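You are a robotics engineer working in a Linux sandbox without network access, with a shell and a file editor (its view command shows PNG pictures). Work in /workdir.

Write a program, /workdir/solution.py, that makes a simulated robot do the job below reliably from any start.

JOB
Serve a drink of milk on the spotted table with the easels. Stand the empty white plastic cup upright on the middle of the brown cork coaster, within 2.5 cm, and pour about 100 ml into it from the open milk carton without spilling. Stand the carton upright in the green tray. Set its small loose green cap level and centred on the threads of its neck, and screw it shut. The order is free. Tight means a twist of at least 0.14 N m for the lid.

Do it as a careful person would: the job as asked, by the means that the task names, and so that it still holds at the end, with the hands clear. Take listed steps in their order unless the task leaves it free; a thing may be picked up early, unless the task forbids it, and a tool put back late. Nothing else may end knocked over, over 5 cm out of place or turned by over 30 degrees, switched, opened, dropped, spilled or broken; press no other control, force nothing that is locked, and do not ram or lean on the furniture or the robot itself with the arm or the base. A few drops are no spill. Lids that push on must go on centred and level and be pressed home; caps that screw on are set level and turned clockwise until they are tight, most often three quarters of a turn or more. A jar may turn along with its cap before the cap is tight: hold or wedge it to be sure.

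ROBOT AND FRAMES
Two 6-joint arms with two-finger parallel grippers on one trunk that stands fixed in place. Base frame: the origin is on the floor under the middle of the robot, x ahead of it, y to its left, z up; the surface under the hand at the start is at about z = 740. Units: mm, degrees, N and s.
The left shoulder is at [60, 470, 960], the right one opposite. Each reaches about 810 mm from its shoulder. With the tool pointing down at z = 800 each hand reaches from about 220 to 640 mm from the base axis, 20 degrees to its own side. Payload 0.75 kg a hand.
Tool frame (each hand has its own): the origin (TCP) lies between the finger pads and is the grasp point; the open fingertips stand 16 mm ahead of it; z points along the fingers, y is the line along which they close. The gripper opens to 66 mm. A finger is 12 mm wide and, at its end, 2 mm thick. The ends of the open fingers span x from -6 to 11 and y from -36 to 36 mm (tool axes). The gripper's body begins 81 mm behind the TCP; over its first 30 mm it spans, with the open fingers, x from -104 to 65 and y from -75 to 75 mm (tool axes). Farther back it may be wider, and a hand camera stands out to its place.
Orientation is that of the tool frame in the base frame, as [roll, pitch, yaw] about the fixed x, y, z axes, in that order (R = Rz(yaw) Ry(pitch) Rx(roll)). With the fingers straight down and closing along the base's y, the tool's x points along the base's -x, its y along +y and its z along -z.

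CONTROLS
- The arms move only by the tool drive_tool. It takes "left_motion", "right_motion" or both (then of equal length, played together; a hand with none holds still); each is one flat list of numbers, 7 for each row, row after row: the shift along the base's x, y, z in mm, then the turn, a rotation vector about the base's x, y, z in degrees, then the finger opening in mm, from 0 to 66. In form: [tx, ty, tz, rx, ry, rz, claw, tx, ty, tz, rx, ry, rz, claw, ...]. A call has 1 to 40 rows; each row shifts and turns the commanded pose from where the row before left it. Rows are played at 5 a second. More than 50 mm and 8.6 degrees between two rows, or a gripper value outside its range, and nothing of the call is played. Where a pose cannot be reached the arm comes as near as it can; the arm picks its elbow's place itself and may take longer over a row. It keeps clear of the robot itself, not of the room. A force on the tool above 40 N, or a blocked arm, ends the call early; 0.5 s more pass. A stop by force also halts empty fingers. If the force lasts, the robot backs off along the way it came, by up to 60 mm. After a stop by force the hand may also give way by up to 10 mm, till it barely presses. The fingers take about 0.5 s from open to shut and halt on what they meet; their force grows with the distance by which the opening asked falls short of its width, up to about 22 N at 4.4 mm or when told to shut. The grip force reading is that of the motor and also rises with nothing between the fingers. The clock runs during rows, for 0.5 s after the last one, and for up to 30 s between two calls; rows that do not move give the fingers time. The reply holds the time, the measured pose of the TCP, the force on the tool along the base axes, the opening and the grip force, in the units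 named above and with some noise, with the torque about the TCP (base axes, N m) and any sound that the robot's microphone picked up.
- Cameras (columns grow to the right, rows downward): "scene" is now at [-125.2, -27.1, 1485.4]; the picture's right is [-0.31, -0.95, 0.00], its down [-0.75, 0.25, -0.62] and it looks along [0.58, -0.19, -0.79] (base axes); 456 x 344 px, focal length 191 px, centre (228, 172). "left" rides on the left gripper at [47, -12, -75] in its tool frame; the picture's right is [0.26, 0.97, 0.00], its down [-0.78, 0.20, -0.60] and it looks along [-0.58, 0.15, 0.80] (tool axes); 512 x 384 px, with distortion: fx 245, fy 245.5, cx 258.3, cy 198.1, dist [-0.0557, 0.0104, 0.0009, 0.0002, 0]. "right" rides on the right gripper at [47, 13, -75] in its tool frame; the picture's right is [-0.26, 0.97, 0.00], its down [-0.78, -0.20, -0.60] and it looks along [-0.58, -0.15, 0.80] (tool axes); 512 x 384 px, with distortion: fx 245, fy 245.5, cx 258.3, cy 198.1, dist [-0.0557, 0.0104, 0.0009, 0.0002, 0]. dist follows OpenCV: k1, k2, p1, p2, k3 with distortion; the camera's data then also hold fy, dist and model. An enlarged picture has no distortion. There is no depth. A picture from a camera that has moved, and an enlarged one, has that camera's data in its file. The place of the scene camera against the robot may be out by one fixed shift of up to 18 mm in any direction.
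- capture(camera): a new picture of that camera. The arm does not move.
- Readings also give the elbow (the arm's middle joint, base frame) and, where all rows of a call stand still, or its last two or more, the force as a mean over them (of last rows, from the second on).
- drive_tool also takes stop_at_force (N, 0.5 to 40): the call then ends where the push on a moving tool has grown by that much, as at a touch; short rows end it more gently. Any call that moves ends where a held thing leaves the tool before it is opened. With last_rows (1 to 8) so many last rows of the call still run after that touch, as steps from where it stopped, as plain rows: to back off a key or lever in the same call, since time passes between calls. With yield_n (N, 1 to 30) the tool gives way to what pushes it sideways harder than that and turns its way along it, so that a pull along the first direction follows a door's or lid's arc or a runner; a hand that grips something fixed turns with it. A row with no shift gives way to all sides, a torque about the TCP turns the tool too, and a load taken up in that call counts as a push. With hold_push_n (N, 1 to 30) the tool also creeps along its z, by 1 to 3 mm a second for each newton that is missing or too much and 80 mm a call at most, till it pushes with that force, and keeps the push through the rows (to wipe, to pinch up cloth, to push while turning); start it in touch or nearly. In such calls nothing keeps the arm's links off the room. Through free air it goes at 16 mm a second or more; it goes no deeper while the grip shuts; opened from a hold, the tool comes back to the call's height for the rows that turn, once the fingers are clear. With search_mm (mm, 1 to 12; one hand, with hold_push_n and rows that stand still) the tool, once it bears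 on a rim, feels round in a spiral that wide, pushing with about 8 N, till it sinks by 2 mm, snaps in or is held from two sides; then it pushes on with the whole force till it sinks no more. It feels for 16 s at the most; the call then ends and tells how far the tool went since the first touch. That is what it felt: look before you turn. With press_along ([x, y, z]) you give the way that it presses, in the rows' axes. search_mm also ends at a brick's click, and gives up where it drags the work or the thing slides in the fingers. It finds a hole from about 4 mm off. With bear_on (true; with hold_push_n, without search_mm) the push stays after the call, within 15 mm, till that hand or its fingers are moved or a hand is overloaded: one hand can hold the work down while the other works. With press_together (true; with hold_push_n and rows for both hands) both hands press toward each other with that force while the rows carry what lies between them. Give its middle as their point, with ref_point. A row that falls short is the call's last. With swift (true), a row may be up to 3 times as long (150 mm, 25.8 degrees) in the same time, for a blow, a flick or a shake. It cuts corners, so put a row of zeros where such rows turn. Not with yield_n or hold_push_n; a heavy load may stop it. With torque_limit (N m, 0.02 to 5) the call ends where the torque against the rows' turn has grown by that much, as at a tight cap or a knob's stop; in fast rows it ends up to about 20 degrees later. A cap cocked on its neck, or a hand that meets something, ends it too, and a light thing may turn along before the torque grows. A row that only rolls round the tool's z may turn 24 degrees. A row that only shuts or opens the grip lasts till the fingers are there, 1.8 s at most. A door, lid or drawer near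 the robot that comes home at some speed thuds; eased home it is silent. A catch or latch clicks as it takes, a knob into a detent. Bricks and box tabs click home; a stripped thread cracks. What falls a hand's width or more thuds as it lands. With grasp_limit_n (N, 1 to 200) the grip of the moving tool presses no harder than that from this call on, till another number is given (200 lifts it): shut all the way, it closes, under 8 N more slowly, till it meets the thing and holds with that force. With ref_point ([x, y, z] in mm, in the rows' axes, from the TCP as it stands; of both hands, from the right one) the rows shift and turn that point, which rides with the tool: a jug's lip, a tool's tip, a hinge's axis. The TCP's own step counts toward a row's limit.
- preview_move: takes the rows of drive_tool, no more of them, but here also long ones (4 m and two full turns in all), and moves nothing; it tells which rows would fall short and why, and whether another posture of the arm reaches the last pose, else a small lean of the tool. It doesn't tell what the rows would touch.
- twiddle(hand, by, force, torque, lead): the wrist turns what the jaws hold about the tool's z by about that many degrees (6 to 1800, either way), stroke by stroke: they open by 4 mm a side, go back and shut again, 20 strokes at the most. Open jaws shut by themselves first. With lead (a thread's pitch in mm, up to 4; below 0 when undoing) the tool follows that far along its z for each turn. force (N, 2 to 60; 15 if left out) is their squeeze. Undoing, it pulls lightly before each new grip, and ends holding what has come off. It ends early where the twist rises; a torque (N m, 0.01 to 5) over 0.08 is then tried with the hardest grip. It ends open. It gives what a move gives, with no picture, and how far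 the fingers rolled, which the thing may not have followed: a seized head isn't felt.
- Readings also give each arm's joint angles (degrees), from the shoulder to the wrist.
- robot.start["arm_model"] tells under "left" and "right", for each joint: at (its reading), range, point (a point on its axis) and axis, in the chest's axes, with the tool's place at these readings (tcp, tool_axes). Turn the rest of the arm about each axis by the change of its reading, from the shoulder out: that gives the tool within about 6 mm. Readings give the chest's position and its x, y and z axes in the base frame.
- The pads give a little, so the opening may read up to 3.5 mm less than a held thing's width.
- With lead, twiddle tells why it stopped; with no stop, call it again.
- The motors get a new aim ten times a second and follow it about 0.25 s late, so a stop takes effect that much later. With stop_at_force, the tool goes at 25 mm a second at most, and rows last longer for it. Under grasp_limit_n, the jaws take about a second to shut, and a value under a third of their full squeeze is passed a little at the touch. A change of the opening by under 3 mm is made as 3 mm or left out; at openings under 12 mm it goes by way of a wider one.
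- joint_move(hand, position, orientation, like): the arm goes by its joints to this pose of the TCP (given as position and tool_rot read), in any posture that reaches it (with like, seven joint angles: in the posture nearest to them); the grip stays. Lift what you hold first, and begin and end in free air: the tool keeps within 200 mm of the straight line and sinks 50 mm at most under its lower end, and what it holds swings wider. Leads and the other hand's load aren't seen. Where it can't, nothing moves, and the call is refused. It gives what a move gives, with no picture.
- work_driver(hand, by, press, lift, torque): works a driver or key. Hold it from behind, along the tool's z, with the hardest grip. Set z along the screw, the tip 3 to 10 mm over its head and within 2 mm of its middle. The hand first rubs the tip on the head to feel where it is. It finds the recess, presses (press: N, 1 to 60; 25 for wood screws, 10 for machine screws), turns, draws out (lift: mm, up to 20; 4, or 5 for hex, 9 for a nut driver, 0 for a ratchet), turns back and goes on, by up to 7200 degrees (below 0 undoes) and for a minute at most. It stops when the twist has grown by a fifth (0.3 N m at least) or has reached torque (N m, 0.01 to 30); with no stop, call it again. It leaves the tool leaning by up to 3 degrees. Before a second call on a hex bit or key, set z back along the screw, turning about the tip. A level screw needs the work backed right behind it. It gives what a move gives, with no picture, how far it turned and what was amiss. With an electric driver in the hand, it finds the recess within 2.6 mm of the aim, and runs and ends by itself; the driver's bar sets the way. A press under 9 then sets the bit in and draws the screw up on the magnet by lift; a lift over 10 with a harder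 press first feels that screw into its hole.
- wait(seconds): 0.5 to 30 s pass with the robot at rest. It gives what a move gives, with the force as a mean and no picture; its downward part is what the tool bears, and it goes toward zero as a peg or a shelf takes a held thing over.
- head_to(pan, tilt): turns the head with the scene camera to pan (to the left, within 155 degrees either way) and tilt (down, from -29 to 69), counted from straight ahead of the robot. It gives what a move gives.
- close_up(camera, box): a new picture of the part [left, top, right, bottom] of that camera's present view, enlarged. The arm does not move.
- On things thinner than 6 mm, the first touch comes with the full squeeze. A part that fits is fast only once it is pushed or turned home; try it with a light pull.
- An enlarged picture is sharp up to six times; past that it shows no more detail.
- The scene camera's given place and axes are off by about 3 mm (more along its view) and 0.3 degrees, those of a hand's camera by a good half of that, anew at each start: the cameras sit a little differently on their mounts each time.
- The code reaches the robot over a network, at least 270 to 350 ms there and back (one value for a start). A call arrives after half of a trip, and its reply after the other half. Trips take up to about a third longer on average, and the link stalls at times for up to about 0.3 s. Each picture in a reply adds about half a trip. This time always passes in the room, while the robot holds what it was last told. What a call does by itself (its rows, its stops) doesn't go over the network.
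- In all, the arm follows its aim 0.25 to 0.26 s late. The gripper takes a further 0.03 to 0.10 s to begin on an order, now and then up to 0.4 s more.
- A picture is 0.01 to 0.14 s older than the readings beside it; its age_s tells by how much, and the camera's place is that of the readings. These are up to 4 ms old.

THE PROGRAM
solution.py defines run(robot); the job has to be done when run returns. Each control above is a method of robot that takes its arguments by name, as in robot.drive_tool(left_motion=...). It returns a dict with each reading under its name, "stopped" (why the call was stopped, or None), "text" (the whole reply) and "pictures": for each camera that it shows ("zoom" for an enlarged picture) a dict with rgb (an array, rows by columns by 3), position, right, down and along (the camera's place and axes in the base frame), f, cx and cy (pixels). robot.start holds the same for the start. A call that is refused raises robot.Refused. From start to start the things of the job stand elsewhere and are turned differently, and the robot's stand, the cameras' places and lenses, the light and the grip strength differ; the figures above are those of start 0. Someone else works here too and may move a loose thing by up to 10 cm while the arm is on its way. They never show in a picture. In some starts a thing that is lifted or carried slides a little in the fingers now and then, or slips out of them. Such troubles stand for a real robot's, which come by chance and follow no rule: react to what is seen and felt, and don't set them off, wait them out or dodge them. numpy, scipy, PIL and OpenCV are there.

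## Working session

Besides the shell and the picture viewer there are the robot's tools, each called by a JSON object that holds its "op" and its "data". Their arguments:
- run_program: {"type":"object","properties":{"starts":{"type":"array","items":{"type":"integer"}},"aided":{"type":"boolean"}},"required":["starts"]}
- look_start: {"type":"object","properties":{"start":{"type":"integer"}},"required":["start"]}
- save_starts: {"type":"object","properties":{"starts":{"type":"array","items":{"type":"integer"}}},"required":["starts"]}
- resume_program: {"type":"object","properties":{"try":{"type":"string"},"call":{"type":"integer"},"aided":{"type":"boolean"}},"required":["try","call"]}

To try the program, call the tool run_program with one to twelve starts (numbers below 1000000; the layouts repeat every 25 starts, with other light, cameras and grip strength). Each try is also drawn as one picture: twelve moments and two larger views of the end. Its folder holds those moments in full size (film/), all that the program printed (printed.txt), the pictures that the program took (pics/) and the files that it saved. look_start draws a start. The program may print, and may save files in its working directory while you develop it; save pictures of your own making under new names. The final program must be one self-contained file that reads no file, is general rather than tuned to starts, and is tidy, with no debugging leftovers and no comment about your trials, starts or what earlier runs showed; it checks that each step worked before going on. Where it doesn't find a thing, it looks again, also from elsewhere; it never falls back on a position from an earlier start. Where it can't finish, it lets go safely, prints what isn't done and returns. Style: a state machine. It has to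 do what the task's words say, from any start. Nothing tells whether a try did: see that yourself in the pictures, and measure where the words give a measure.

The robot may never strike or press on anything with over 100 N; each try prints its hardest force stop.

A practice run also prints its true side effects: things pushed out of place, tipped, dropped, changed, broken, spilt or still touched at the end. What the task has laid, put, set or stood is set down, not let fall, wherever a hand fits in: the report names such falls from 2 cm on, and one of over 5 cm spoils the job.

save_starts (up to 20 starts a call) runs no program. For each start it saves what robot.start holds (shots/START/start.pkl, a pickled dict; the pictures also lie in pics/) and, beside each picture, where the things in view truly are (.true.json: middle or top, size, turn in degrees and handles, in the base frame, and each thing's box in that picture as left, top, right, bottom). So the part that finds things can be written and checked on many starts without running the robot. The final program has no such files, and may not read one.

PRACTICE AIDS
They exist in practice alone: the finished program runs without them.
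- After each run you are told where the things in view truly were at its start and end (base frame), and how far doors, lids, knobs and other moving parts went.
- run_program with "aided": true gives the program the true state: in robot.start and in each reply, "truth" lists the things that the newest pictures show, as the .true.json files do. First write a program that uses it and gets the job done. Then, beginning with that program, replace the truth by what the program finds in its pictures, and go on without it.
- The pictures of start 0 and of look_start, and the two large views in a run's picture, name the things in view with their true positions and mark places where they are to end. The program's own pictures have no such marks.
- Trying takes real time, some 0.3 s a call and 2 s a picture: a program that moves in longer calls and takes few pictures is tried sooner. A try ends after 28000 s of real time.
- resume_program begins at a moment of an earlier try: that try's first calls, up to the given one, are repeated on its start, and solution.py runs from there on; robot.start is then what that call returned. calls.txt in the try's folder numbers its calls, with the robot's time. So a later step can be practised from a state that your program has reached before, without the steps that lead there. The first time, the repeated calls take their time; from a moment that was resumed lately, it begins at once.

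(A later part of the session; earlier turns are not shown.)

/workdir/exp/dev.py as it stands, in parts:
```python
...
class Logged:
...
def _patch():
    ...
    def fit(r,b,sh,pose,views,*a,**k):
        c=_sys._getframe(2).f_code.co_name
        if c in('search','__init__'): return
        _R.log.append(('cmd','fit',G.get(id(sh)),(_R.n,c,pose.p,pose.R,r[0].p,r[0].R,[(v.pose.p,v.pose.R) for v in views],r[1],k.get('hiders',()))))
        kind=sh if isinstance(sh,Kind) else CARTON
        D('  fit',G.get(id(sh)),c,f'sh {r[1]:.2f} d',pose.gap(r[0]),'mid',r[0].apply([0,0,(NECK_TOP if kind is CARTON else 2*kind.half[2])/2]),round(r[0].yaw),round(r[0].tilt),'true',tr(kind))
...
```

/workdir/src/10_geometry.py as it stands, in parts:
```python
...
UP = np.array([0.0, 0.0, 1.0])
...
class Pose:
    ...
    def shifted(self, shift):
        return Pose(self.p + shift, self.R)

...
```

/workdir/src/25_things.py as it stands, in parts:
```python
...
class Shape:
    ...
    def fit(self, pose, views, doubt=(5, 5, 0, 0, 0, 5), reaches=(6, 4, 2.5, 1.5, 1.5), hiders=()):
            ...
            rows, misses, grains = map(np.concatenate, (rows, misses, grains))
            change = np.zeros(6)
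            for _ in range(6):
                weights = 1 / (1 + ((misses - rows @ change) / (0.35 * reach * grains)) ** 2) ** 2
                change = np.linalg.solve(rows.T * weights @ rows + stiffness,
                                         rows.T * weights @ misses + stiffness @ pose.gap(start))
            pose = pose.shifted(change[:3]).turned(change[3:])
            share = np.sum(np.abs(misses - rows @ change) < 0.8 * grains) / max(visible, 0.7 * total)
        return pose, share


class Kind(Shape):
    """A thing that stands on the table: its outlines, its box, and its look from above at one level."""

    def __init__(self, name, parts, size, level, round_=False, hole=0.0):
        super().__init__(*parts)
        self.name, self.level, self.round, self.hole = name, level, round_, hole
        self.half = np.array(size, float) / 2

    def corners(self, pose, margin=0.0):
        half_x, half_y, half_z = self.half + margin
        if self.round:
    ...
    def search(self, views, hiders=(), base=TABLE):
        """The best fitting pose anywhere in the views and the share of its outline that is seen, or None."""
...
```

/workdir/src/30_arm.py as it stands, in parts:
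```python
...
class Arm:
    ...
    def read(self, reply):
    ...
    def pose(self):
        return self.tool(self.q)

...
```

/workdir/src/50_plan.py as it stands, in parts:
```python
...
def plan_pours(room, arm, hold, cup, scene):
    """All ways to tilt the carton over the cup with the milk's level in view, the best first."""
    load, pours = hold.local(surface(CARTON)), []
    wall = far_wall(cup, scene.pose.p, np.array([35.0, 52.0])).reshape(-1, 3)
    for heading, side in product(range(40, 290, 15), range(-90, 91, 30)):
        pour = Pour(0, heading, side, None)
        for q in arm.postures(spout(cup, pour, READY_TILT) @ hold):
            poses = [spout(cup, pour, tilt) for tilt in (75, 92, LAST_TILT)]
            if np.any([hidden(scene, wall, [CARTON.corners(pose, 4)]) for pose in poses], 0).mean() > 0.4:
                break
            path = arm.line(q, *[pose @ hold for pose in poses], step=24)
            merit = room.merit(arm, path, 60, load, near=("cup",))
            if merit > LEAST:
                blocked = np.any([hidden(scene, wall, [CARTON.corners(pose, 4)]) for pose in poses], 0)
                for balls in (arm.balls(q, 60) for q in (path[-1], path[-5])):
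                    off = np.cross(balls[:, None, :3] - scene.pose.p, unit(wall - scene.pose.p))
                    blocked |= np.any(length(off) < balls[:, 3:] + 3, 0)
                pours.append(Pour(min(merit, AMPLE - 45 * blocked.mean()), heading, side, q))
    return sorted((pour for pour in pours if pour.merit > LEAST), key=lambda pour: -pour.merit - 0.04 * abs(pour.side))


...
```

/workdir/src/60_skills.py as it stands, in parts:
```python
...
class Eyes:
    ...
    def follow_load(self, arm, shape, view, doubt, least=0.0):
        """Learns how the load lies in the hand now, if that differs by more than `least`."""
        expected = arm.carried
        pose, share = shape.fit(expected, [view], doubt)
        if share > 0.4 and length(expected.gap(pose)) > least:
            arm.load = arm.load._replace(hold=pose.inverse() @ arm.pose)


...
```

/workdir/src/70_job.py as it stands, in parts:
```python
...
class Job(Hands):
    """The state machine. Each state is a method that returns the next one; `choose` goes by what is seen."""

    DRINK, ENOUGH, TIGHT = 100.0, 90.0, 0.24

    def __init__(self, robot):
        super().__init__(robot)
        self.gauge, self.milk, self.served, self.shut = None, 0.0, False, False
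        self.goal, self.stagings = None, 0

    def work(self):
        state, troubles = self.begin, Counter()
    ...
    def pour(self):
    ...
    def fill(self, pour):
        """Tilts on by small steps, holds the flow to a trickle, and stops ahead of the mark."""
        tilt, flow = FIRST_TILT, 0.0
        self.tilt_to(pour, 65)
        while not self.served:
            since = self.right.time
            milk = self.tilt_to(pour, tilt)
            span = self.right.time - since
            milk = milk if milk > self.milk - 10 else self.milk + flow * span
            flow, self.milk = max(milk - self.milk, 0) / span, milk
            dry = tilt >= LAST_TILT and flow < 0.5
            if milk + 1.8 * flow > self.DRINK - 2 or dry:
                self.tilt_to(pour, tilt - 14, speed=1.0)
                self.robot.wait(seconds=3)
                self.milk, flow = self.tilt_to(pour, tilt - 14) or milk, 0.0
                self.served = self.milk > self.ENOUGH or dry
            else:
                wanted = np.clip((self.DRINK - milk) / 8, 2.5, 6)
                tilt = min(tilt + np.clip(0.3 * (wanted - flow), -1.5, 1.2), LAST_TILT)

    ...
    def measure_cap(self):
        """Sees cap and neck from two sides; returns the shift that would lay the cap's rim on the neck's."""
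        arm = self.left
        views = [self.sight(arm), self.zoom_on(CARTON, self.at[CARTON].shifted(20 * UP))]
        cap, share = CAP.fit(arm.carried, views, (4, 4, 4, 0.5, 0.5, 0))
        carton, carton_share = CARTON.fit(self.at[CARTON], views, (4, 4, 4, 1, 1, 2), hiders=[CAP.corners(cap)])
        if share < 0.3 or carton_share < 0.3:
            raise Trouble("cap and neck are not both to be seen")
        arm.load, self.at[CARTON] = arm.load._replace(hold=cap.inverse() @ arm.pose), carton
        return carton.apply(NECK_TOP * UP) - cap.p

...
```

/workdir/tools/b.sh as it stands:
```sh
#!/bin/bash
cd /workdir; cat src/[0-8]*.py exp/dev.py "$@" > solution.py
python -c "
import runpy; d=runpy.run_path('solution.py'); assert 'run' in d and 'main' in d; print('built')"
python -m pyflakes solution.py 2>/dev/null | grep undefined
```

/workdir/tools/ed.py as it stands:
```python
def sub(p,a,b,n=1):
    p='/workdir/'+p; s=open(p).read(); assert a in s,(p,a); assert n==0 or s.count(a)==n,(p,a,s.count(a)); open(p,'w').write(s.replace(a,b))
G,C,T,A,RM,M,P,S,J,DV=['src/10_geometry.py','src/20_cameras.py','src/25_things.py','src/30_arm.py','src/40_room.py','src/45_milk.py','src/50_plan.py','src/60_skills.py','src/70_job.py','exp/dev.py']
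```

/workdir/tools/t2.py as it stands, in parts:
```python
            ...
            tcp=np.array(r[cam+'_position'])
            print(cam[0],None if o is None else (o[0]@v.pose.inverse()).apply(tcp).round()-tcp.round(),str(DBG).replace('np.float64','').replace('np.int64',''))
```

```bash
cd /workdir; cut -c1-200 runs/023_start0/debug.txt | sed -n '/== take_cup/,$p' | grep -v "fit .* confirm" | sed 's/np.float64//g'
```

```text
[37 71] == take_cup cpu 9
[37 71]   pick right RIM_GRASPS[0] yaw 5 merit 25 [  34.    43.1   72.8  -14.1   60.  -144.8]
[40 85]   sight right True [-0.7 -0.9 -0.5  0.1  0.4 -0.1]
[42 89]   sight right True [-0.5  1.6  0.1  0.1  0.  -0. ]
[42 89]   fit CUP aim sh 0.73 d [-0.5  0.   0.  -0.   0.   0. ] mid [ 541.4 -242.1  781.5] 5 0 true ([535.0, -242.0, 782.0], 17.0, 0)
[43 92]   go r [ 532.6 -204.8  843.2] gap [-0.8  0.8  0.6 -0.2 -0.1  0.1] calls 1 open 31.9 F [10.2  7.2 -0.1]
[44 92]   sight right True [-1.   1.  -0.4  0.1  0.  -0. ]
[44 92]   fit CUP aim sh 0.81 d [-0.   0.4  0.  -0.  -0.   0. ] mid [ 541.3 -241.7  781.5] 5 0 true ([535.0, -242.0, 782.0], 17.0, 0)
[45 96]   go r [ 538.6 -208.6  811. ] gap [ 0.7  2.   1.2  0.  -0.1  0.1] calls 1 open 31.9 F [-12.   -8.8  -1.3]
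[46 100]   grip r (0, 8) 5.0 7.7 moved [1.  0.5 1.5]
[46 100] == set_cup cpu 12
[46 100]   carry merit 22 [array([ 539. , -210.1,  833.3]), array([ 394.3, -202.2,  833.3]), array([ 249.6, -194.4,  833.3])]
[47 102]   go r [ 539.  -210.1  833.3] gap [ 0.3 -0.1  1.6  0.2 -0.2 -0.1] calls 1 open 5.0 F [ 0.9  0.5 -3.7]
[48 108]   go r [ 249.6 -194.4  833.3] gap [ 0.6  0.3  1.  -0.3  0.   0.2] calls 1 open 4.8 F [-0.8 -2.3 -2. ]
[49 110]   go r [ 249.6 -194.4  824.3] gap [ 0.1 -0.1  2.2  0.2 -0.2 -0.2] calls 1 open 4.8 F [ 0.2  3.8 -2.4]
[50 112]   go r [ 249.5 -194.3  810.2] gap [-1.8 -3.4 -3.5 -0.7  0.3 -0.2] calls 1 open 5.0 F [ 0.7  3.5 12.7]
[51 114]   relax [ 0.2  0.1  0.2  0.  -0.1  0.1]
[51 114]   set [ 2.5  4.2 -1.7] ([253.0, -220.0, 787.0], 26.0, 4)
[52 115]   grip r (32,) 31.9 0.0 moved [0.1 0.  0.1]
[53 119]   go r [ 241.2 -184.2  867.5] gap [ 0.8 -1.2 -1.1 -0.1  0.1  0. ] calls 1 open 31.9 F [-0.6 -1.1  0.2]
[53 119] == survey cpu 12
[59 127] == take_carton cpu 12
[59 127]   pick right SIDE_GRASPS[1] yaw 75 merit 21 [ 58.2  37.8 112.8 -22.6 -45.2  11.4]
[61 139]   jump r [  2.4 -16.1 118.5  -8.3  47.1 -14.5] -> [ 29.2   6.1 122.7 -16.3  -2.3  -2.4]
[62 140]   jump r [ 29.    4.9 122.1 -15.   -1.5  -3.9] -> [ 49.3  24.5 125.8 -22.3 -40.5   6.8]
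[63 140]   sight right False [-0.7  1.2  1.2  0.2 -0.   0.1]
[65 144]   sight right False [ 0.3  1.1  1.1  0.2 -0.1 -0. ]
[65 144]   fit CARTON_BODY aim sh 0.94 d [ 2.6 -0.4  1.6  0.   0.   0. ] mid [326.8  41.9 847.3] 75 0 true ([319.0, 41.0, 845.0], 75.0, 0)
[66 147]   go r [308.7 -24.7 857.6] gap [-0.7 -0.9 -0.5 -0.   0.2  0.2] calls 1 open 65.9 F [ 1.4  1.8 -3.2]
[67 147]   sight right False [ 0.2  0.9  1.   0.1 -0.  -0.1]
[67 147]   fit CARTON_BODY aim sh 0.83 d [ 0.1  0.5  0.9 -0.   0.   0. ] mid [326.9  42.3 848.2] 75 0 true ([319.0, 41.0, 845.0], 75.0, 0)
[68 150]   go r [314.5  -3.3 853.2] gap [-0.7 -0.6 -0.3  0.1  0.1  0.1] calls 1 open 65.9 F [ 1.   1.1 -1.8]
[69 150]   sight right False [ 0.   0.7  0.9  0.1  0.  -0. ]
[69 150]   fit CARTON_BODY aim sh 0.82 d [-0.1 -0.4  1.1  0.   0.   0.1] mid [326.8  42.  849.3] 75 0 true ([319.0, 41.0, 845.0], 75.0, 0)
[70 154]   go r [325.   35.2 844.6] gap [-0.9  0.3 -0.8 -0.   0.   0. ] calls 1 open 65.9 F [ 1.8  4.  -2.3]
[71 156]   grip r (0, 200) 60.3 22.0 moved [-0.2  0.  -0.1]
[71 156] == pour cpu 17
[72 156]   carry merit 18 [array([325.7,  34.9, 882.7]), array([343.8, -99.9, 883.6]), array([ 361.9, -234.8,  884.5])]
[74 163]   go r [325.7  34.9 882.7] gap [-1.4  0.1  2.1  0.3 -0.1  0.2] calls 2 open 60.3 F [ 3.9  4.4 -9.8]
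[75 170]   go r [ 361.9 -234.8  884.5] gap [ 0.4  1.4 -0.8  0.2 -0.   0.1] calls 1 open 60.3 F [ 0.2 -0.5 -8.1]
[76 172]   go r [ 361.9 -234.8  865.5] gap [ 3.1  1.1 -0.   0.4 -0.2 -0.2] calls 1 open 60.3 F [-1.3  0.1 -6.1]
[77 172]   fit CARTON follow_load sh 0.83 d [ 2.2 -0.1  1.   0.4  0.3  0.2] mid [ 356.  -230.5  865.8] 104 55 true ([352.0, -231.0, 863.0], 104.0, 55)
[77 172]   TILT 55.0 54.6 ml 0.0
[78 172]   pour Pour(merit=25.0, heading=175, side=60, ready=array([ 14. ,  15.1, 133.9, -96.1, -53.1, -20.7]))
[79 177]   go r [ 366.6 -234.9  858. ] gap [ 0.  -0.8  0.7  0.3 -0.2  0.2] calls 1 open 60.3 F [-1.1  0.8 -8.6]
[80 177]   fit CARTON follow_load sh 0.79 d [ 0.6  0.6  0.7  0.1 -0.1  0.1] mid [ 364.2 -228.2  857.5] 99 65 true ([360.0, -229.0, 855.0], 99.0, 65)
[80 177]   TILT 65 64.8 ml 0.0
[81 181]   go r [ 371.  -235.3  869. ] gap [-1.6 -0.1 -0.  -0.1  0.5  0. ] calls 1 open 60.3 F [ 3.8  0.8 -7.5]
[82 181]   fit CARTON follow_load sh 0.79 d [0.6 0.8 0.8 0.3 0.1 0.1] mid [ 370.6 -229.2  869.2] 93 75 true ([367.0, -230.0, 867.0], 93.0, 76)
[82 181]   TILT 75.0 75.5 ml 0.0
[83 183]   go r [ 371.3 -235.3  870.6] gap [ 0.6 -0.4 -0.3  0.1  0.1 -0.1] calls 1 open 60.3 F [ 0.1  0.6 -6.9]
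[84 183]   fit CARTON follow_load sh 0.87 d [0.7 2.3 0.5 0.8 0.3 0.4] mid [ 368.8 -228.1  871. ] 93 76 true ([365.0, -230.0, 869.0], 93.0, 76)
[84 183]   TILT 76.2 76.0 ml 0.0
[85 186]   go r [ 370.8 -236.7  870.6] gap [-0.1 -0.2 -0.  -0.  -0.  -0. ] calls 1 open 60.3 F [ 3.5 -1.1 -7.3]
[86 186]   fit CARTON follow_load sh 0.89 d [-0.5  2.  -0.   0.8  0.2  0.4] mid [ 368.5 -228.7  871. ] 93 77 true ([365.0, -232.0, 869.0], 92.0, 78)
[86 186]   TILT 77.4 77.1 ml 0.0
[87 189]   go r [ 371.5 -237.7  871.1] gap [ 1.1 -0.1 -0.1 -0.1 -0.  -0.3] calls 1 open 60.3 F [-1.9  0.2 -8.9]
[88 189]   fit CARTON follow_load sh 0.90 d [ 0.2  0.9 -0.6  0.1  0.   0.2] mid [ 368.3 -229.3  870.9] 92 78 true ([365.0, -233.0, 869.0], 91.0, 79)
[88 189]   TILT 78.6 78.5 ml 0.0
[89 191]   go r [ 371.7 -237.7  872.8] gap [ 0.  -0.  -0.9 -0.1  0.1  0.2] calls 1 open 60.3 F [-3.4  1.5 -6.1]
[90 191]   fit CARTON follow_load sh 0.90 d [ 0.   0.3 -0.7  0.1  0.1  0.1] mid [ 369.4 -229.8  873.3] 91 80 true ([366.0, -233.0, 871.0], 90.0, 81)
[90 191]   TILT 79.8 79.9 ml 0.0
[91 194]   go r [ 371.9 -237.7  874.6] gap [ 0.4  0.7  0.3  0.1  0.1 -0.1] calls 1 open 60.3 F [-2.  -0.2 -8.1]
[92 194]   fit CARTON follow_load sh 0.92 d [ 0.2  0.3 -0.3 -0.1 -0.   0.1] mid [ 369.4 -230.5  874. ] 90 81 true ([366.0, -233.0, 872.0], 89.0, 82)
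[92 194]   TILT 81.0 81.1 ml 0.0
[93 196]   go r [ 372.  -237.7  876.4] gap [-0.4  1.   0.8  0.1 -0.1  0.2] calls 1 open 60.3 F [ 0.8  0.2 -8.6]
[94 196]   fit CARTON follow_load sh 0.90 d [ 0.7 -0.  -0.8 -0.1 -0.   0. ] mid [ 370.8 -231.   874.7] 89 82 true ([367.0, -234.0, 873.0], 88.0, 83)
[94 196]   TILT 82.2 82.1 ml 0.0
[95 199]   go r [ 372.1 -237.7  878.1] gap [ 1.6 -0.6 -0.6 -0.1 -0.2 -0.2] calls 1 open 60.3 F [-5.3 -1.6 -8.6]
[96 199]   fit CARTON follow_load sh 0.97 d [ 0.9 -1.4 -0.9 -0.5 -0.1 -0.3] mid [ 369.1 -230.1  877.6] 89 83 true ([365.0, -232.0, 876.0], 88.0, 84)
[96 199]   TILT 83.4 83.2 ml 0.0
[97 202]   go r [ 372.1 -237.7  879.8] gap [-1.3 -0.2 -1.  -0.1  0.4 -0.1] calls 1 open 60.3 F [-3.   1.2 -6.2]
[98 202]   fit CARTON follow_load sh 0.97 d [ 0.9 -1.  -0.8 -0.3 -0.1 -0.2] mid [ 372.  -230.4  879.6] 88 85 true ([367.0, -233.0, 879.0], 87.0, 86)
[98 202]   TILT 84.6 85.0 ml 0.0
[99 204]   go r [ 372.1 -237.7  881.5] gap [-0.1  0.2 -1.7 -0.1  0.2  0.1] calls 1 open 60.3 F [-2.9 -0.3 -5.5]
[100 204]   fit CARTON follow_load sh 0.90 d [ 1.1  0.  -0.5  0.2 -0.1  0.1] mid [ 371.  -230.3  882.4] 87 86 true ([367.0, -233.0, 881.0], 86.0, 87)
[100 204]   TILT 85.8 86.0 ml 0.0
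[101 206]   go r [ 372.  -237.7  883.2] gap [ 0.5 -0.8  0.2  0.  -0.2 -0.1] calls 1 open 60.3 F [-2.7 -0.6 -6.9]
[102 206]   fit CARTON follow_load sh 0.94 d [ 1.  -1.1 -0.4 -0.4 -0.1 -0.3] mid [ 370.2 -229.8  882.1] 87 87 true ([366.0, -232.0, 881.0], 86.0, 87)
[102 206]   TILT 87.0 86.8 ml 0.0
[103 209]   go r [ 371.9 -237.7  884.6] gap [-1.5 -0.5 -0.5 -0.   0.3  0. ] calls 1 open 60.3 F [ 1.8  1.9 -5.4]
[104 209]   fit CARTON follow_load sh 0.93 d [ 1.8 -2.5 -0.2 -0.8 -0.3 -0.6] mid [ 373.  -230.8  883.9] 85 89 true ([368.0, -232.0, 883.0], 85.0, 89)
[104 209]   TILT 88.2 88.9 ml 0.0
[105 212]   go r [ 370.  -236.4  887.1] gap [-0.7  0.6  0.9  0.1  0.1  0.2] calls 1 open 60.3 F [ 0.1  0.2 -6.9]
[106 212]   fit CARTON follow_load sh 0.89 d [-0.1 -0.7 -0.1 -0.3 -0.  -0.3] mid [ 370.2 -230.7  884.9] 85 90 true ([365.0, -232.0, 884.0], 85.0, 90)
[106 212]   TILT 89.4 89.5 ml 0.0
[107 214]   go r [ 369.7 -236.3  889. ] gap [ 0.5 -0.3 -0.5 -0.   0.2 -0.2] calls 1 open 60.3 F [-4.4  0.1 -3.8]
[108 214]   fit CARTON follow_load sh 0.85 d [-0.  -0.8 -0.3 -0.3 -0.  -0.3] mid [ 368.8 -230.   888. ] 84 91 true ([364.0, -231.0, 887.0], 84.0, 91)
[108 214]   TILT 90.6 90.8 ml 0.0
[109 217]   go r [ 369.5 -236.3  890.8] gap [-0.5 -0.3 -0.4  0.  -0.  -0. ] calls 1 open 60.3 F [ 3.1  1.3 -4.6]
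[110 217]   fit CARTON follow_load sh 0.81 d [ 0.3 -0.7 -0.3 -0.3 -0.1 -0.2] mid [ 369.9 -230.1  889.5] 84 92 true ([365.0, -231.0, 889.0], 84.0, 92)
[110 217]   TILT 91.8 91.8 ml 0.0
[111 219]   go r [ 369.2 -236.3  892.7] gap [ 0.2 -0.4 -0.7 -0.2  0.1 -0. ] calls 1 open 60.3 F [-1.   1.2 -5.4]
[112 219]   fit CARTON follow_load sh 0.81 d [ 0.4 -1.1 -0.4 -0.4 -0.1 -0.3] mid [ 369.  -230.1  891.6] 83 93 true ([363.0, -231.0, 891.0], 83.0, 93)
[112 219]   TILT 93.0 93.1 ml 0.0
[113 222]   go r [ 368.8 -236.3  894.6] gap [0.9 0.9 0.9 0.2 0.  0. ] calls 1 open 60.3 F [-2.8 -0.6 -3.5]
[114 222]   fit CARTON follow_load sh 0.75 d [ 0.5 -0.7 -0.3 -0.3 -0.2 -0.3] mid [ 368.1 -231.1  891.8] 82 94 true ([362.0, -232.0, 892.0], 82.0, 95)
[114 222]   TILT 94.2 94.3 ml 0.0
[115 224]   go r [ 368.4 -236.2  896.4] gap [-0.2 -0.2  0.3 -0.  -0.1 -0. ] calls 1 open 60.3 F [ 1.6  0.  -9.3]
[116 224]   fit CARTON follow_load sh 0.78 d [ 0.8 -1.2 -0.5 -0.3 -0.2 -0.3] mid [ 369.1 -230.4  894. ] 82 96 true ([363.0, -231.0, 894.0], 81.0, 96)
[116 224]   TILT 95.4 95.3 ml 3.2
[117 227]   go r [ 368.  -236.2  898.2] gap [ 0.5 -0.4 -0.5 -0.2  0.1 -0.1] calls 1 open 60.3 F [ 1.6  0.2 -6.9]
[118 227]   fit CARTON follow_load sh 0.69 d [ 0.8 -1.3 -0.3 -0.3 -0.3 -0.2] mid [ 368.  -230.2  896.7] 81 97 true ([362.0, -231.0, 897.0], 81.0, 97)
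[118 227]   TILT 96.6 96.6 ml 14.9
[119 229]   go r [ 367.8 -236.2  898.7] gap [-0.   0.6  0.7  0.2  0.1  0.1] calls 1 open 60.3 F [-0.9  1.4 -6.2]
[120 229]   fit CARTON follow_load sh 0.73 d [ 0.8 -0.9 -0.4 -0.3 -0.3 -0.2] mid [ 368.5 -231.   895.9] 80 97 true ([362.0, -232.0, 896.0], 80.0, 97)
[120 229]   TILT 97.0 97.1 ml 30.5
[121 231]   go r [ 367.9 -236.2  898.4] gap [-0.4 -0.1 -0.2  0.1  0.3 -0. ] calls 1 open 60.3 F [-1.1 -0.4 -3.2]
[122 231]   fit CARTON follow_load sh 0.73 d [ 1.2 -1.5 -0.4 -0.2 -0.3 -0.3] mid [ 369.2 -230.7  896.4] 81 97 true ([363.0, -231.0, 897.0], 80.0, 97)
[122 231]   TILT 96.8 97.0 ml 43.6
[123 234]   go r [ 367.9 -236.2  898.5] gap [ 0.3  0.2 -0.1 -0.2 -0.2 -0.2] calls 1 open 60.3 F [-3.8  1.  -5.2]
[124 234]   fit CARTON follow_load sh 0.70 d [ 0.8 -1.4 -0.2 -0.4 -0.3 -0.3] mid [ 368.2 -230.9  896.7] 81 97 true ([362.0, -231.0, 897.0], 81.0, 97)
[124 234]   TILT 96.8 96.6 ml 51.0
[125 236]   go r [ 367.6 -236.2  899.7] gap [-0.   0.4  0.6 -0.1 -0.2  0.1] calls 1 open 60.3 F [-3.9  0.  -5.2]
[126 236]   fit CARTON follow_load sh 0.71 d [ 1.  -1.4 -0.5 -0.3 -0.2 -0.3] mid [ 368.4 -231.1  896.9] 80 98 true ([362.0, -232.0, 897.0], 80.0, 98)
[126 236]   TILT 97.6 97.4 ml 55.4
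[127 239]   go r [ 367.1 -236.1  901.4] gap [-2.3 -0.  -2.6 -0.4  0.3  0.5] calls 1 open 60.3 F [ 1.4 -0.8 -2.1]
[128 239]   fit CARTON follow_load sh 0.69 d [ 1.  -1.5 -0.2 -0.2 -0.4 -0.4] mid [ 370.3 -230.6  901.9] 79 99 true ([364.0, -231.0, 902.0], 79.0, 99)
[128 239]   TILT 98.8 99.0 ml 66.8
[129 241]   go r [ 367.1 -236.1  901.2] gap [ 0.9  0.6  1.8  0.2 -0.6  0.1] calls 1 open 60.3 F [-0.5 -0.7 -8. ]
[130 241]   fit CARTON follow_load sh 0.72 d [ 1.  -1.3 -0.2 -0.3 -0.3 -0.3] mid [ 367.1 -231.1  897.2] 80 98 true ([361.0, -232.0, 897.0], 80.0, 98)
[130 241]   TILT 98.7 98.0 ml 75.1
[131 243]   go r [ 367.2 -236.1  901. ] gap [-1.9  0.3 -1.6 -0.1  0.4 -0. ] calls 1 open 60.3 F [ 2.9  0.6 -9.7]
[132 243]   fit CARTON follow_load sh 0.71 d [ 0.8 -1.1 -0.4 -0.2 -0.3 -0.2] mid [ 369.7 -230.8  900.3] 80 99 true ([364.0, -231.0, 901.0], 79.0, 99)
[132 243]   TILT 98.5 98.9 ml 76.3
[133 246]   go r [ 366.9 -236.1  902. ] gap [ 0.7 -0.6 -0.4 -0.1  0.2  0. ] calls 1 open 60.3 F [-3.1  1.2 -3.8]
[134 246]   fit CARTON follow_load sh 0.70 d [ 1.1 -1.3 -0.3 -0.2 -0.3 -0.2] mid [ 367.1 -230.   900.2] 79 100 true ([361.0, -231.0, 901.0], 79.0, 100)
[134 246]   TILT 99.2 99.5 ml 90.1
[135 249]   go r [ 370.4 -236.4  881.6] gap [ 0.5  1.3  2.3  0.3 -0.6  0.2] calls 1 open 60.3 F [ -0.3  -1.5 -10.1]
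[136 249]   fit CARTON follow_load sh 0.96 d [-0.8 -0.1 -0.2 -0.2  0.1 -0.1] mid [ 368.5 -231.1  878.1] 88 85 true ([364.0, -233.0, 877.0], 87.0, 85)
[136 249]   TILT 85.2 84.7 ml 90.1
[138 255]   go r [ 370.4 -236.4  881.6] gap [-0.2 -0.3 -0.3  0.1  0.2 -0.1] calls 1 open 60.3 F [ 2.3 -1.8 -8.7]
[139 255]   fit CARTON follow_load sh 0.95 d [-0.5 -0.4 -0.3 -0.3  0.1 -0.2] mid [ 369.6 -229.8  880.7] 88 85 true ([365.0, -231.0, 880.0], 87.0, 86)
[139 255]   TILT 85.2 85.4 ml 90.1
[140 260]   go r [ 357.6 -235.   864.7] gap [-0.4  1.4  1.4  0.2 -0.2 -0. ] calls 1 open 60.3 F [-3.1  0.3 -5.5]
[140 260] == stand_carton cpu 20
[141 260]   carry merit 19 [array([ 358. , -236.4,  884. ]), array([362.7, -99.3, 884.9]), array([367.5,  37.9, 885.7])]
[142 264]   go r [ 358.  -236.4  884. ] gap [-0.6  0.2 -0.2  0.2 -0.2  0.1] calls 1 open 60.3 F [ 8.   1.6 -8.9]
[143 271]   go r [367.5  37.9 885.7] gap [ 0.6  0.8 -2.3  0.  -0.3  0.1] calls 1 open 60.3 F [-2.  -4.1 -2.9]
[144 271]   fit CARTON follow_load sh 0.89 d [-2.5  4.2 -1.5  0.1 -0.2  0.7] mid [369.9  43.8 887.5] 46 0 true ([362.0, 43.0, 889.0], 45.0, 1)
[146 275]   go r [370.2  33.9 855.2] gap [-0.7  0.1 -0.2 -0.1 -0.   0.4] calls 1 open 60.3 F [ 1.1  3.4 -3.9]
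[147 278]   go r [370.9  33.7 841.2] gap [-1.  -0.6 -3.7 -0.4  0.6  0.1] calls 1 open 60.3 F [ -6.1 -12.2   6. ]
[148 279]   relax [-0.1  0.4  0.3  0.  -0.   0.1]
[148 279]   set [ 2.6  1.8 -0.9] ([367.0, 40.0, 846.0], 44.0, 0)
[149 279] == take_cap cpu 21
[150 279]   pick left CAP_GRASPS[0] yaw 80 merit 25 [ 52.4  29.1 112.8   0.   38.1 132.6]
[152 288]   sight left True [-1.2  1.   0.3  0.1 -0.   0.3]
[154 291]   sight left True [ 0.5  0.6 -0.   0.2 -0.1  0.1]
[154 291]   fit CAP aim sh 0.73 d [-0.8  0.4 -0.  -0.   0.  -0. ] mid [304.9 170.9 745.5] 80 0 true ([300.0, 170.0, 745.0], -180.0, 0)
[155 295]   go l [304.9 170.9 773.5] gap [ 0.8 -0.6  0.6 -0.1 -0.1  0.5] calls 1 open 44.1 F [-1.   1.1 -1.3]
[156 295]   sight left True [ 0.2  0.4 -0.1  0.  -0.2  0.1]
[156 295]   fit CAP aim sh 0.76 d [ 0.  0. -0. -0. -0. -0.] mid [304.9 171.  745.5] 80 0 true ([300.0, 170.0, 745.0], -180.0, 0)
[157 298]   go l [304.9 171.  757.5] gap [-0.6 -0.3  0.1 -0.   0.  -0.4] calls 1 open 44.1 F [ 2.  -1.3 -1.2]
[158 300]   grip l (0, 15) 26.5 14.1 moved [-0.9 -0.5  0.3]
[158 300] == seat_cap cpu 25
[158 300]   carry merit 16 [array([304.7, 170.7, 865.7]), array([462.7, 170.9, 929.5]), array([372.7,  41. , 993.2])]
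[159 305]   go l [304.7 170.7 865.7] gap [-0.6  0.4 -1.1  0.1  0.2 -0.3] calls 1 open 26.5 F [ 4.9 -5.9  0. ]
[160 311]   go l [372.7  41.  993.2] gap [ 0.1 -0.4 -1.1  0.1 -0.1  0. ] calls 1 open 26.2 F [ 5.1 -9.   4. ]
[161 311]   sight left True [-0.3 -0.8 -0.3 -0.1 -0.2 -0.1]
[162 311]   fit CAP measure_cap sh 0.24 d [-2.7 -1.   1.3  0.  -0.   0. ] mid [369.9  39.4 983.2] 15 0 true ([365.0, 40.0, 976.0], 116.0, 0)
[162 311]   fit CARTON measure_cap sh 0.70 d [-0.8 -0.3  0.4  0.1  0.  -0.2] mid [372.3  40.3 846.1] 44 0 true ([367.0, 40.0, 845.0], 44.0, 0)
[162 311] !! TROUBLE cap and neck are not both to be seen
[162 311] == recover cpu 26
[164 315] == survey cpu 26
[167 315] == seat_cap cpu 26
[167 315]   carry merit 25 [array([372.1,  40.6, 994. ]), array([372.4,  40.8, 993.6]), array([372.7,  41. , 993.2])]
[168 318]   go l [372.1  40.6 994. ] gap [-0.   0.2 -0.4  0.1  0.  -0. ] calls 1 open 26.2 F [-2.3  3.7 -2.4]
[169 320]   go l [372.7  41.  993.2] gap [-0.3 -0.6 -2.  -0.2  0.1 -0.1] calls 1 open 26.2 F [-9.2 13.4 -6.5]
[170 320]   sight left True [ 0.1 -0.2 -0.4  0.  -0.1  0.1]
[171 320]   fit CAP measure_cap sh 0.60 d [-1.5  0.1 -5.4  0.   0.   0. ] mid [371.9  41.5 977.2] 15 0 true ([366.0, 41.0, 977.0], 117.0, 0)
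[171 320]   fit CARTON measure_cap sh 0.78 d [-0.9 -0.5  0.4  0.1  0.  -0.2] mid [372.3  40.2 846.2] 44 0 true ([367.0, 39.0, 845.0], 44.0, 0)
[171 320]   MISS [  0.4  -1.5 -23.8] hold [ 1.2  0.2 23.2]
[176 330]   go l [373.5  40.  983.1] gap [-0.3  0.8  0.3  0.1  0.1 -0.1] calls 5 open 26.2 F [ 2.9 -3.6  1.2]
[177 330]   sight left True [ 0.   0.2 -0.2 -0.  -0.1  0. ]
[178 330]   fit CAP measure_cap sh 0.59 d [ 0.7  0.1 -1.1 -0.  -0.   0. ] mid [373.4  39.5 963.8] 15 0 true ([367.0, 39.0, 965.0], 117.0, 0)
[178 330]   fit CARTON measure_cap sh 0.77 d [-0.3 -0.1 -0.2 -0.   0.2  0. ] mid [372.3  40.2 845.9] 44 0 true ([367.0, 39.0, 845.0], 44.0, 0)
[178 330]   MISS [ -0.7   0.6 -10.7] hold [ 0.5  0.1 24.2]
[182 339]   go l [373.1  40.1 975.9] gap [ 0.6  0.4  0.3  0.2 -0.   0. ] calls 4 open 26.2 F [-6.4  8.3 -7.2]
[183 341]   go l [372.5  39.7 963.6] gap [-0.8 -0.  -2.1  0.2  0.3  0. ] calls 1 open 26.2 F [ 16.9 -24.4   9.2]
[184 341]   sight left True [ 0.2  0.3 -0.2 -0.1 -0.2  0.1]
[185 341]   fit CAP measure_cap sh 0.55 d [ 0.1 -0.   0.1 -0.  -0.  -0. ] mid [373.2  39.9 946.8] 15 1 true ([367.0, 39.0, 948.0], 117.0, 0)
[185 341]   fit CARTON measure_cap sh 0.76 d [ 0.2  0.1 -0.5  0.  -0.   0.2] mid [372.4  40.3 845.4] 44 0 true ([367.0, 39.0, 846.0], 44.0, 0)
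[185 341]   MISS [-0.5  0.3  5.9] hold [ 0.4  0.1 24.2]
[185 341] == screw_cap cpu 27
[186 345]   roll 45 q5 28 twist 0.03 open 26.2 [372.3  39.8 965.7] ([366.0, 40.0, 948.0], 72.0, 0) ([366.0, 40.0, 846.0], 45.0, 0)
[187 347]   roll 45 q5 -17 twist 0.07 open 26.2 [371.9  39.5 965.7] ([366.0, 40.0, 947.0], 27.0, 0) ([367.0, 40.0, 846.0], 45.0, 0)
[188 349]   roll 12 q5 -29 twist 0.07 open 26.2 [371.9  39.4 965.5] ([366.0, 40.0, 947.0], 15.0, 0) ([367.0, 40.0, 846.0], 45.0, 0)
[189 350]   roll 12 q5 -41 twist 0.05 open 26.2 [371.9  39.5 965.7] ([367.0, 40.0, 947.0], 2.0, 0) ([367.0, 40.0, 846.0], 44.0, 0)
[190 353]   roll 45 q5 -86 twist 0.03 open 26.2 [372.   39.7 965.2] ([367.0, 40.0, 947.0], -42.0, 0) ([367.0, 40.0, 846.0], 44.0, 0)
[191 355]   roll 45 q5 -130 twist 0.05 open 26.2 [371.5  40.2 964.5] ([367.0, 40.0, 946.0], -87.0, 0) ([367.0, 40.0, 846.0], 44.0, 0)
[192 357]   roll 12 q5 -143 twist 0.03 open 26.2 [372.1  39.9 964.2] ([368.0, 39.0, 946.0], -99.0, 0) ([367.0, 39.0, 846.0], 44.0, 0)
[193 359]   roll 12 q5 -155 twist 0.06 open 26.2 [372.   40.2 964.1] ([368.0, 40.0, 946.0], -111.0, 0) ([367.0, 39.0, 846.0], 44.0, 0)
[194 360]   relax [-0.1  0.1  0.1  0.1  0.  -0. ]
[195 362]   grip l (38,) 38.2 0.1 moved [ 0.  -0.   0.5]
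[196 368]   roll -200 q5 45 twist -0.03 open 38.2 [371.8  40.3 964.5] ([367.0, 39.0, 946.0], -111.0, 0) ([367.0, 39.0, 846.0], 44.0, 0)
[197 370]   grip l (0, 15) 26.2 14.7 moved [-0.3 -0.3  0.1]
[198 372]   roll 12 q5 33 twist 0.03 open 26.2 [371.7  40.2 964.5] ([367.0, 40.0, 946.0], -123.0, 0) ([367.0, 39.0, 846.0], 44.0, 0)
[199 373]   roll 12 q5 22 twist 0.12 open 26.2 [372.3  39.8 964.4] ([368.0, 39.0, 945.0], -135.0, 0) ([367.0, 39.0, 846.0], 44.0, 0)
[200 375]   roll 12 q5 10 twist 0.24 open 26.2 [372.6  39.8 964.2] ([368.0, 39.0, 945.0], -146.0, 0) ([367.0, 39.0, 846.0], 44.0, 0)
[200 375] == let_go cpu 27
[201 376]   relax [-0.   0.2  0.2  0.   0.   0.1]
[202 378]   grip l (44,) 44.3 0.0 moved [-0.1  0.1  0.8]
[203 381]   go l [ 372.5   40.3 1004.4] gap [ 0.1 -1.  -2.4 -0.   0.2  0. ] calls 1 open 44.3 F [ 0.3 -0.9 -0.1]
[204 382]   relax [ 0.4 -0.5  0.4  0.2  0.2 -0.4]
[205 384]   grip r (66,) 65.9 0.1 moved [-0.  -0.1 -0.3]
[206 388]   go r [327.8  -9.6 860.9] gap [-0.7  0.7 -0.2 -0.  -0.   0.1] calls 1 open 65.9 F [ 0.2  1.6 -4.3]
[206 388] == survey cpu 27
[208 396]   jump r [ 70.   31.3 120.5  34.  -48.  -15.8] -> [ 62.5   7.9 117.5  18.6  19.9 -19.4]
[213 402] == wind_up cpu 28
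```

View /workdir/runs/023_start0/film.png

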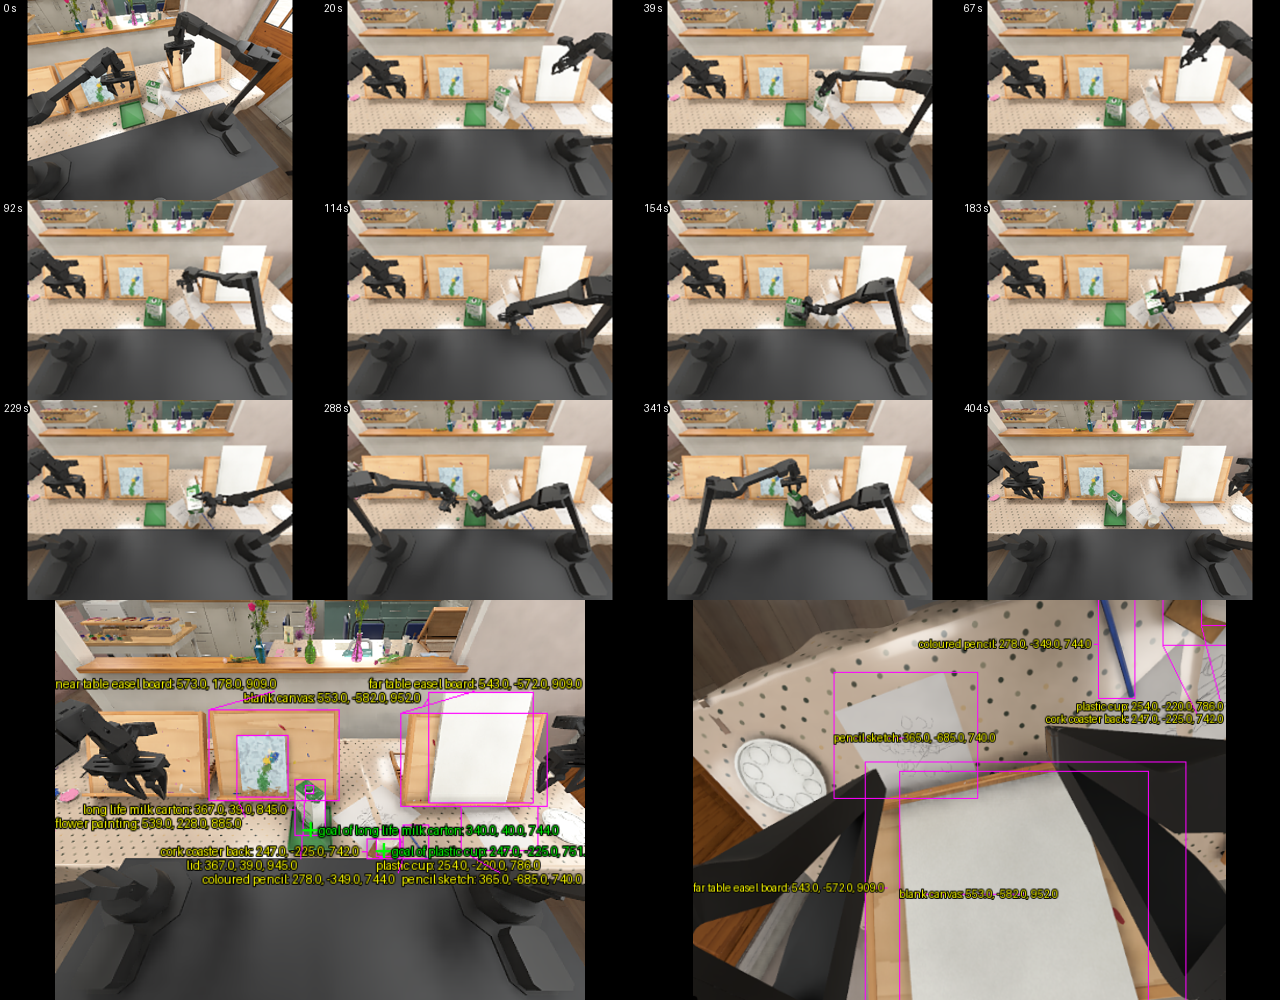

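```bash
cd /workdir; python - <<'E'
exec(open('/workdir/tools/ed.py').read())
sub(T,"""        return pose, share


class Kind""","""        return pose, share

    def refit(self, pose, views, doubt, enough, hiders=()):
        \"\"\"Fits a held thing, which may have slid down in the fingers.\"\"\"
        fits = []
        for slide in (0, 6, 12, 20):
            fits.append(self.fit(pose.shifted(-slide * UP), views, doubt, hiders=hiders))
            if fits[-1][1] > enough:
                break
        return max(fits, key=lambda fit: fit[1])


class Kind""")
sub(S,"shape.fit(expected, [view], doubt)","shape.refit(expected, [view], doubt, 0.65)")
sub(J,"CAP.fit(arm.carried, views, (4, 4, 4, 0.5, 0.5, 0))","CAP.refit(arm.carried, views, (4, 4, 4, 0.5, 0.5, 0), 0.55)")
sub(J,"100.0, 90.0, 0.24","100.0, 92.0, 0.24")
sub(J,"milk + 1.8 * flow > self.DRINK - 2","milk + 1.4 * flow > self.DRINK + 1")
sub(P,"0.04 * abs(pour.side)","0.07 * abs(pour.side)")
sub(DV,"if c in('search','__init__'): return","if c in('search','__init__'): return\n        if c=='refit': c=_sys._getframe(3).f_code.co_name")
E
cat > tools/s.py <<'E'
import sys,glob,re
for d in sorted(glob.glob(f'/workdir/runs/{sys.argv[1]}*')):
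    try: L=open(d+'/debug.txt').read().replace('np.float64','').splitlines()
    except FileNotFoundError: print(d,'no debug'); continue
    print('##',d.split('/')[-1],' '.join(re.sub(r'_GRASPS','',m.group(1)[0]+m.group(2)) for l in L for m in [re.search(r'pick (\w+) (\S+)',l)] if m))
    sh={}
    for l in L:
        m=re.search(r'fit (\w+) (\w+) sh ([\d.]+)',l)
        if m: sh.setdefault(m.group(1)[:8]+':'+m.group(2)[:4],[]).append(float(m.group(3)))
        if any(k in l for k in('TROUBLE','TRUTH MOVED','SOUND')): print('  ',l[:150])
    if len(sys.argv)>2: print('   min:',' '.join(f'{k}={min(v):.2f}' for k,v in sh.items()))
    T=[(float(m.group(1)),float(m.group(2))) for l in L for m in [re.search(r'TILT \S+ (\S+) ml (\S+)',l)] if m]
    print('   pour',' '.join(f'{t:.0f}:{v:.0f}' for t,v in T if v>0))
    R=[(int(m.group(1)),m.group(2)) for l in L for m in [re.search(r'roll (\S+) q5 \S+ twist (\S+)',l)] if m]
    M=[m.group(1) for l in L for m in [re.search(r'MISS (\[.*?\] hold \[.*?\])',l)] if m]
    print('   cap',M[-1:] ,len(M),'turned',sum(a for a,_ in R if a>0),' '.join(t for a,t in R[-5:]))
E
tools/b.sh
```

```text
built
```

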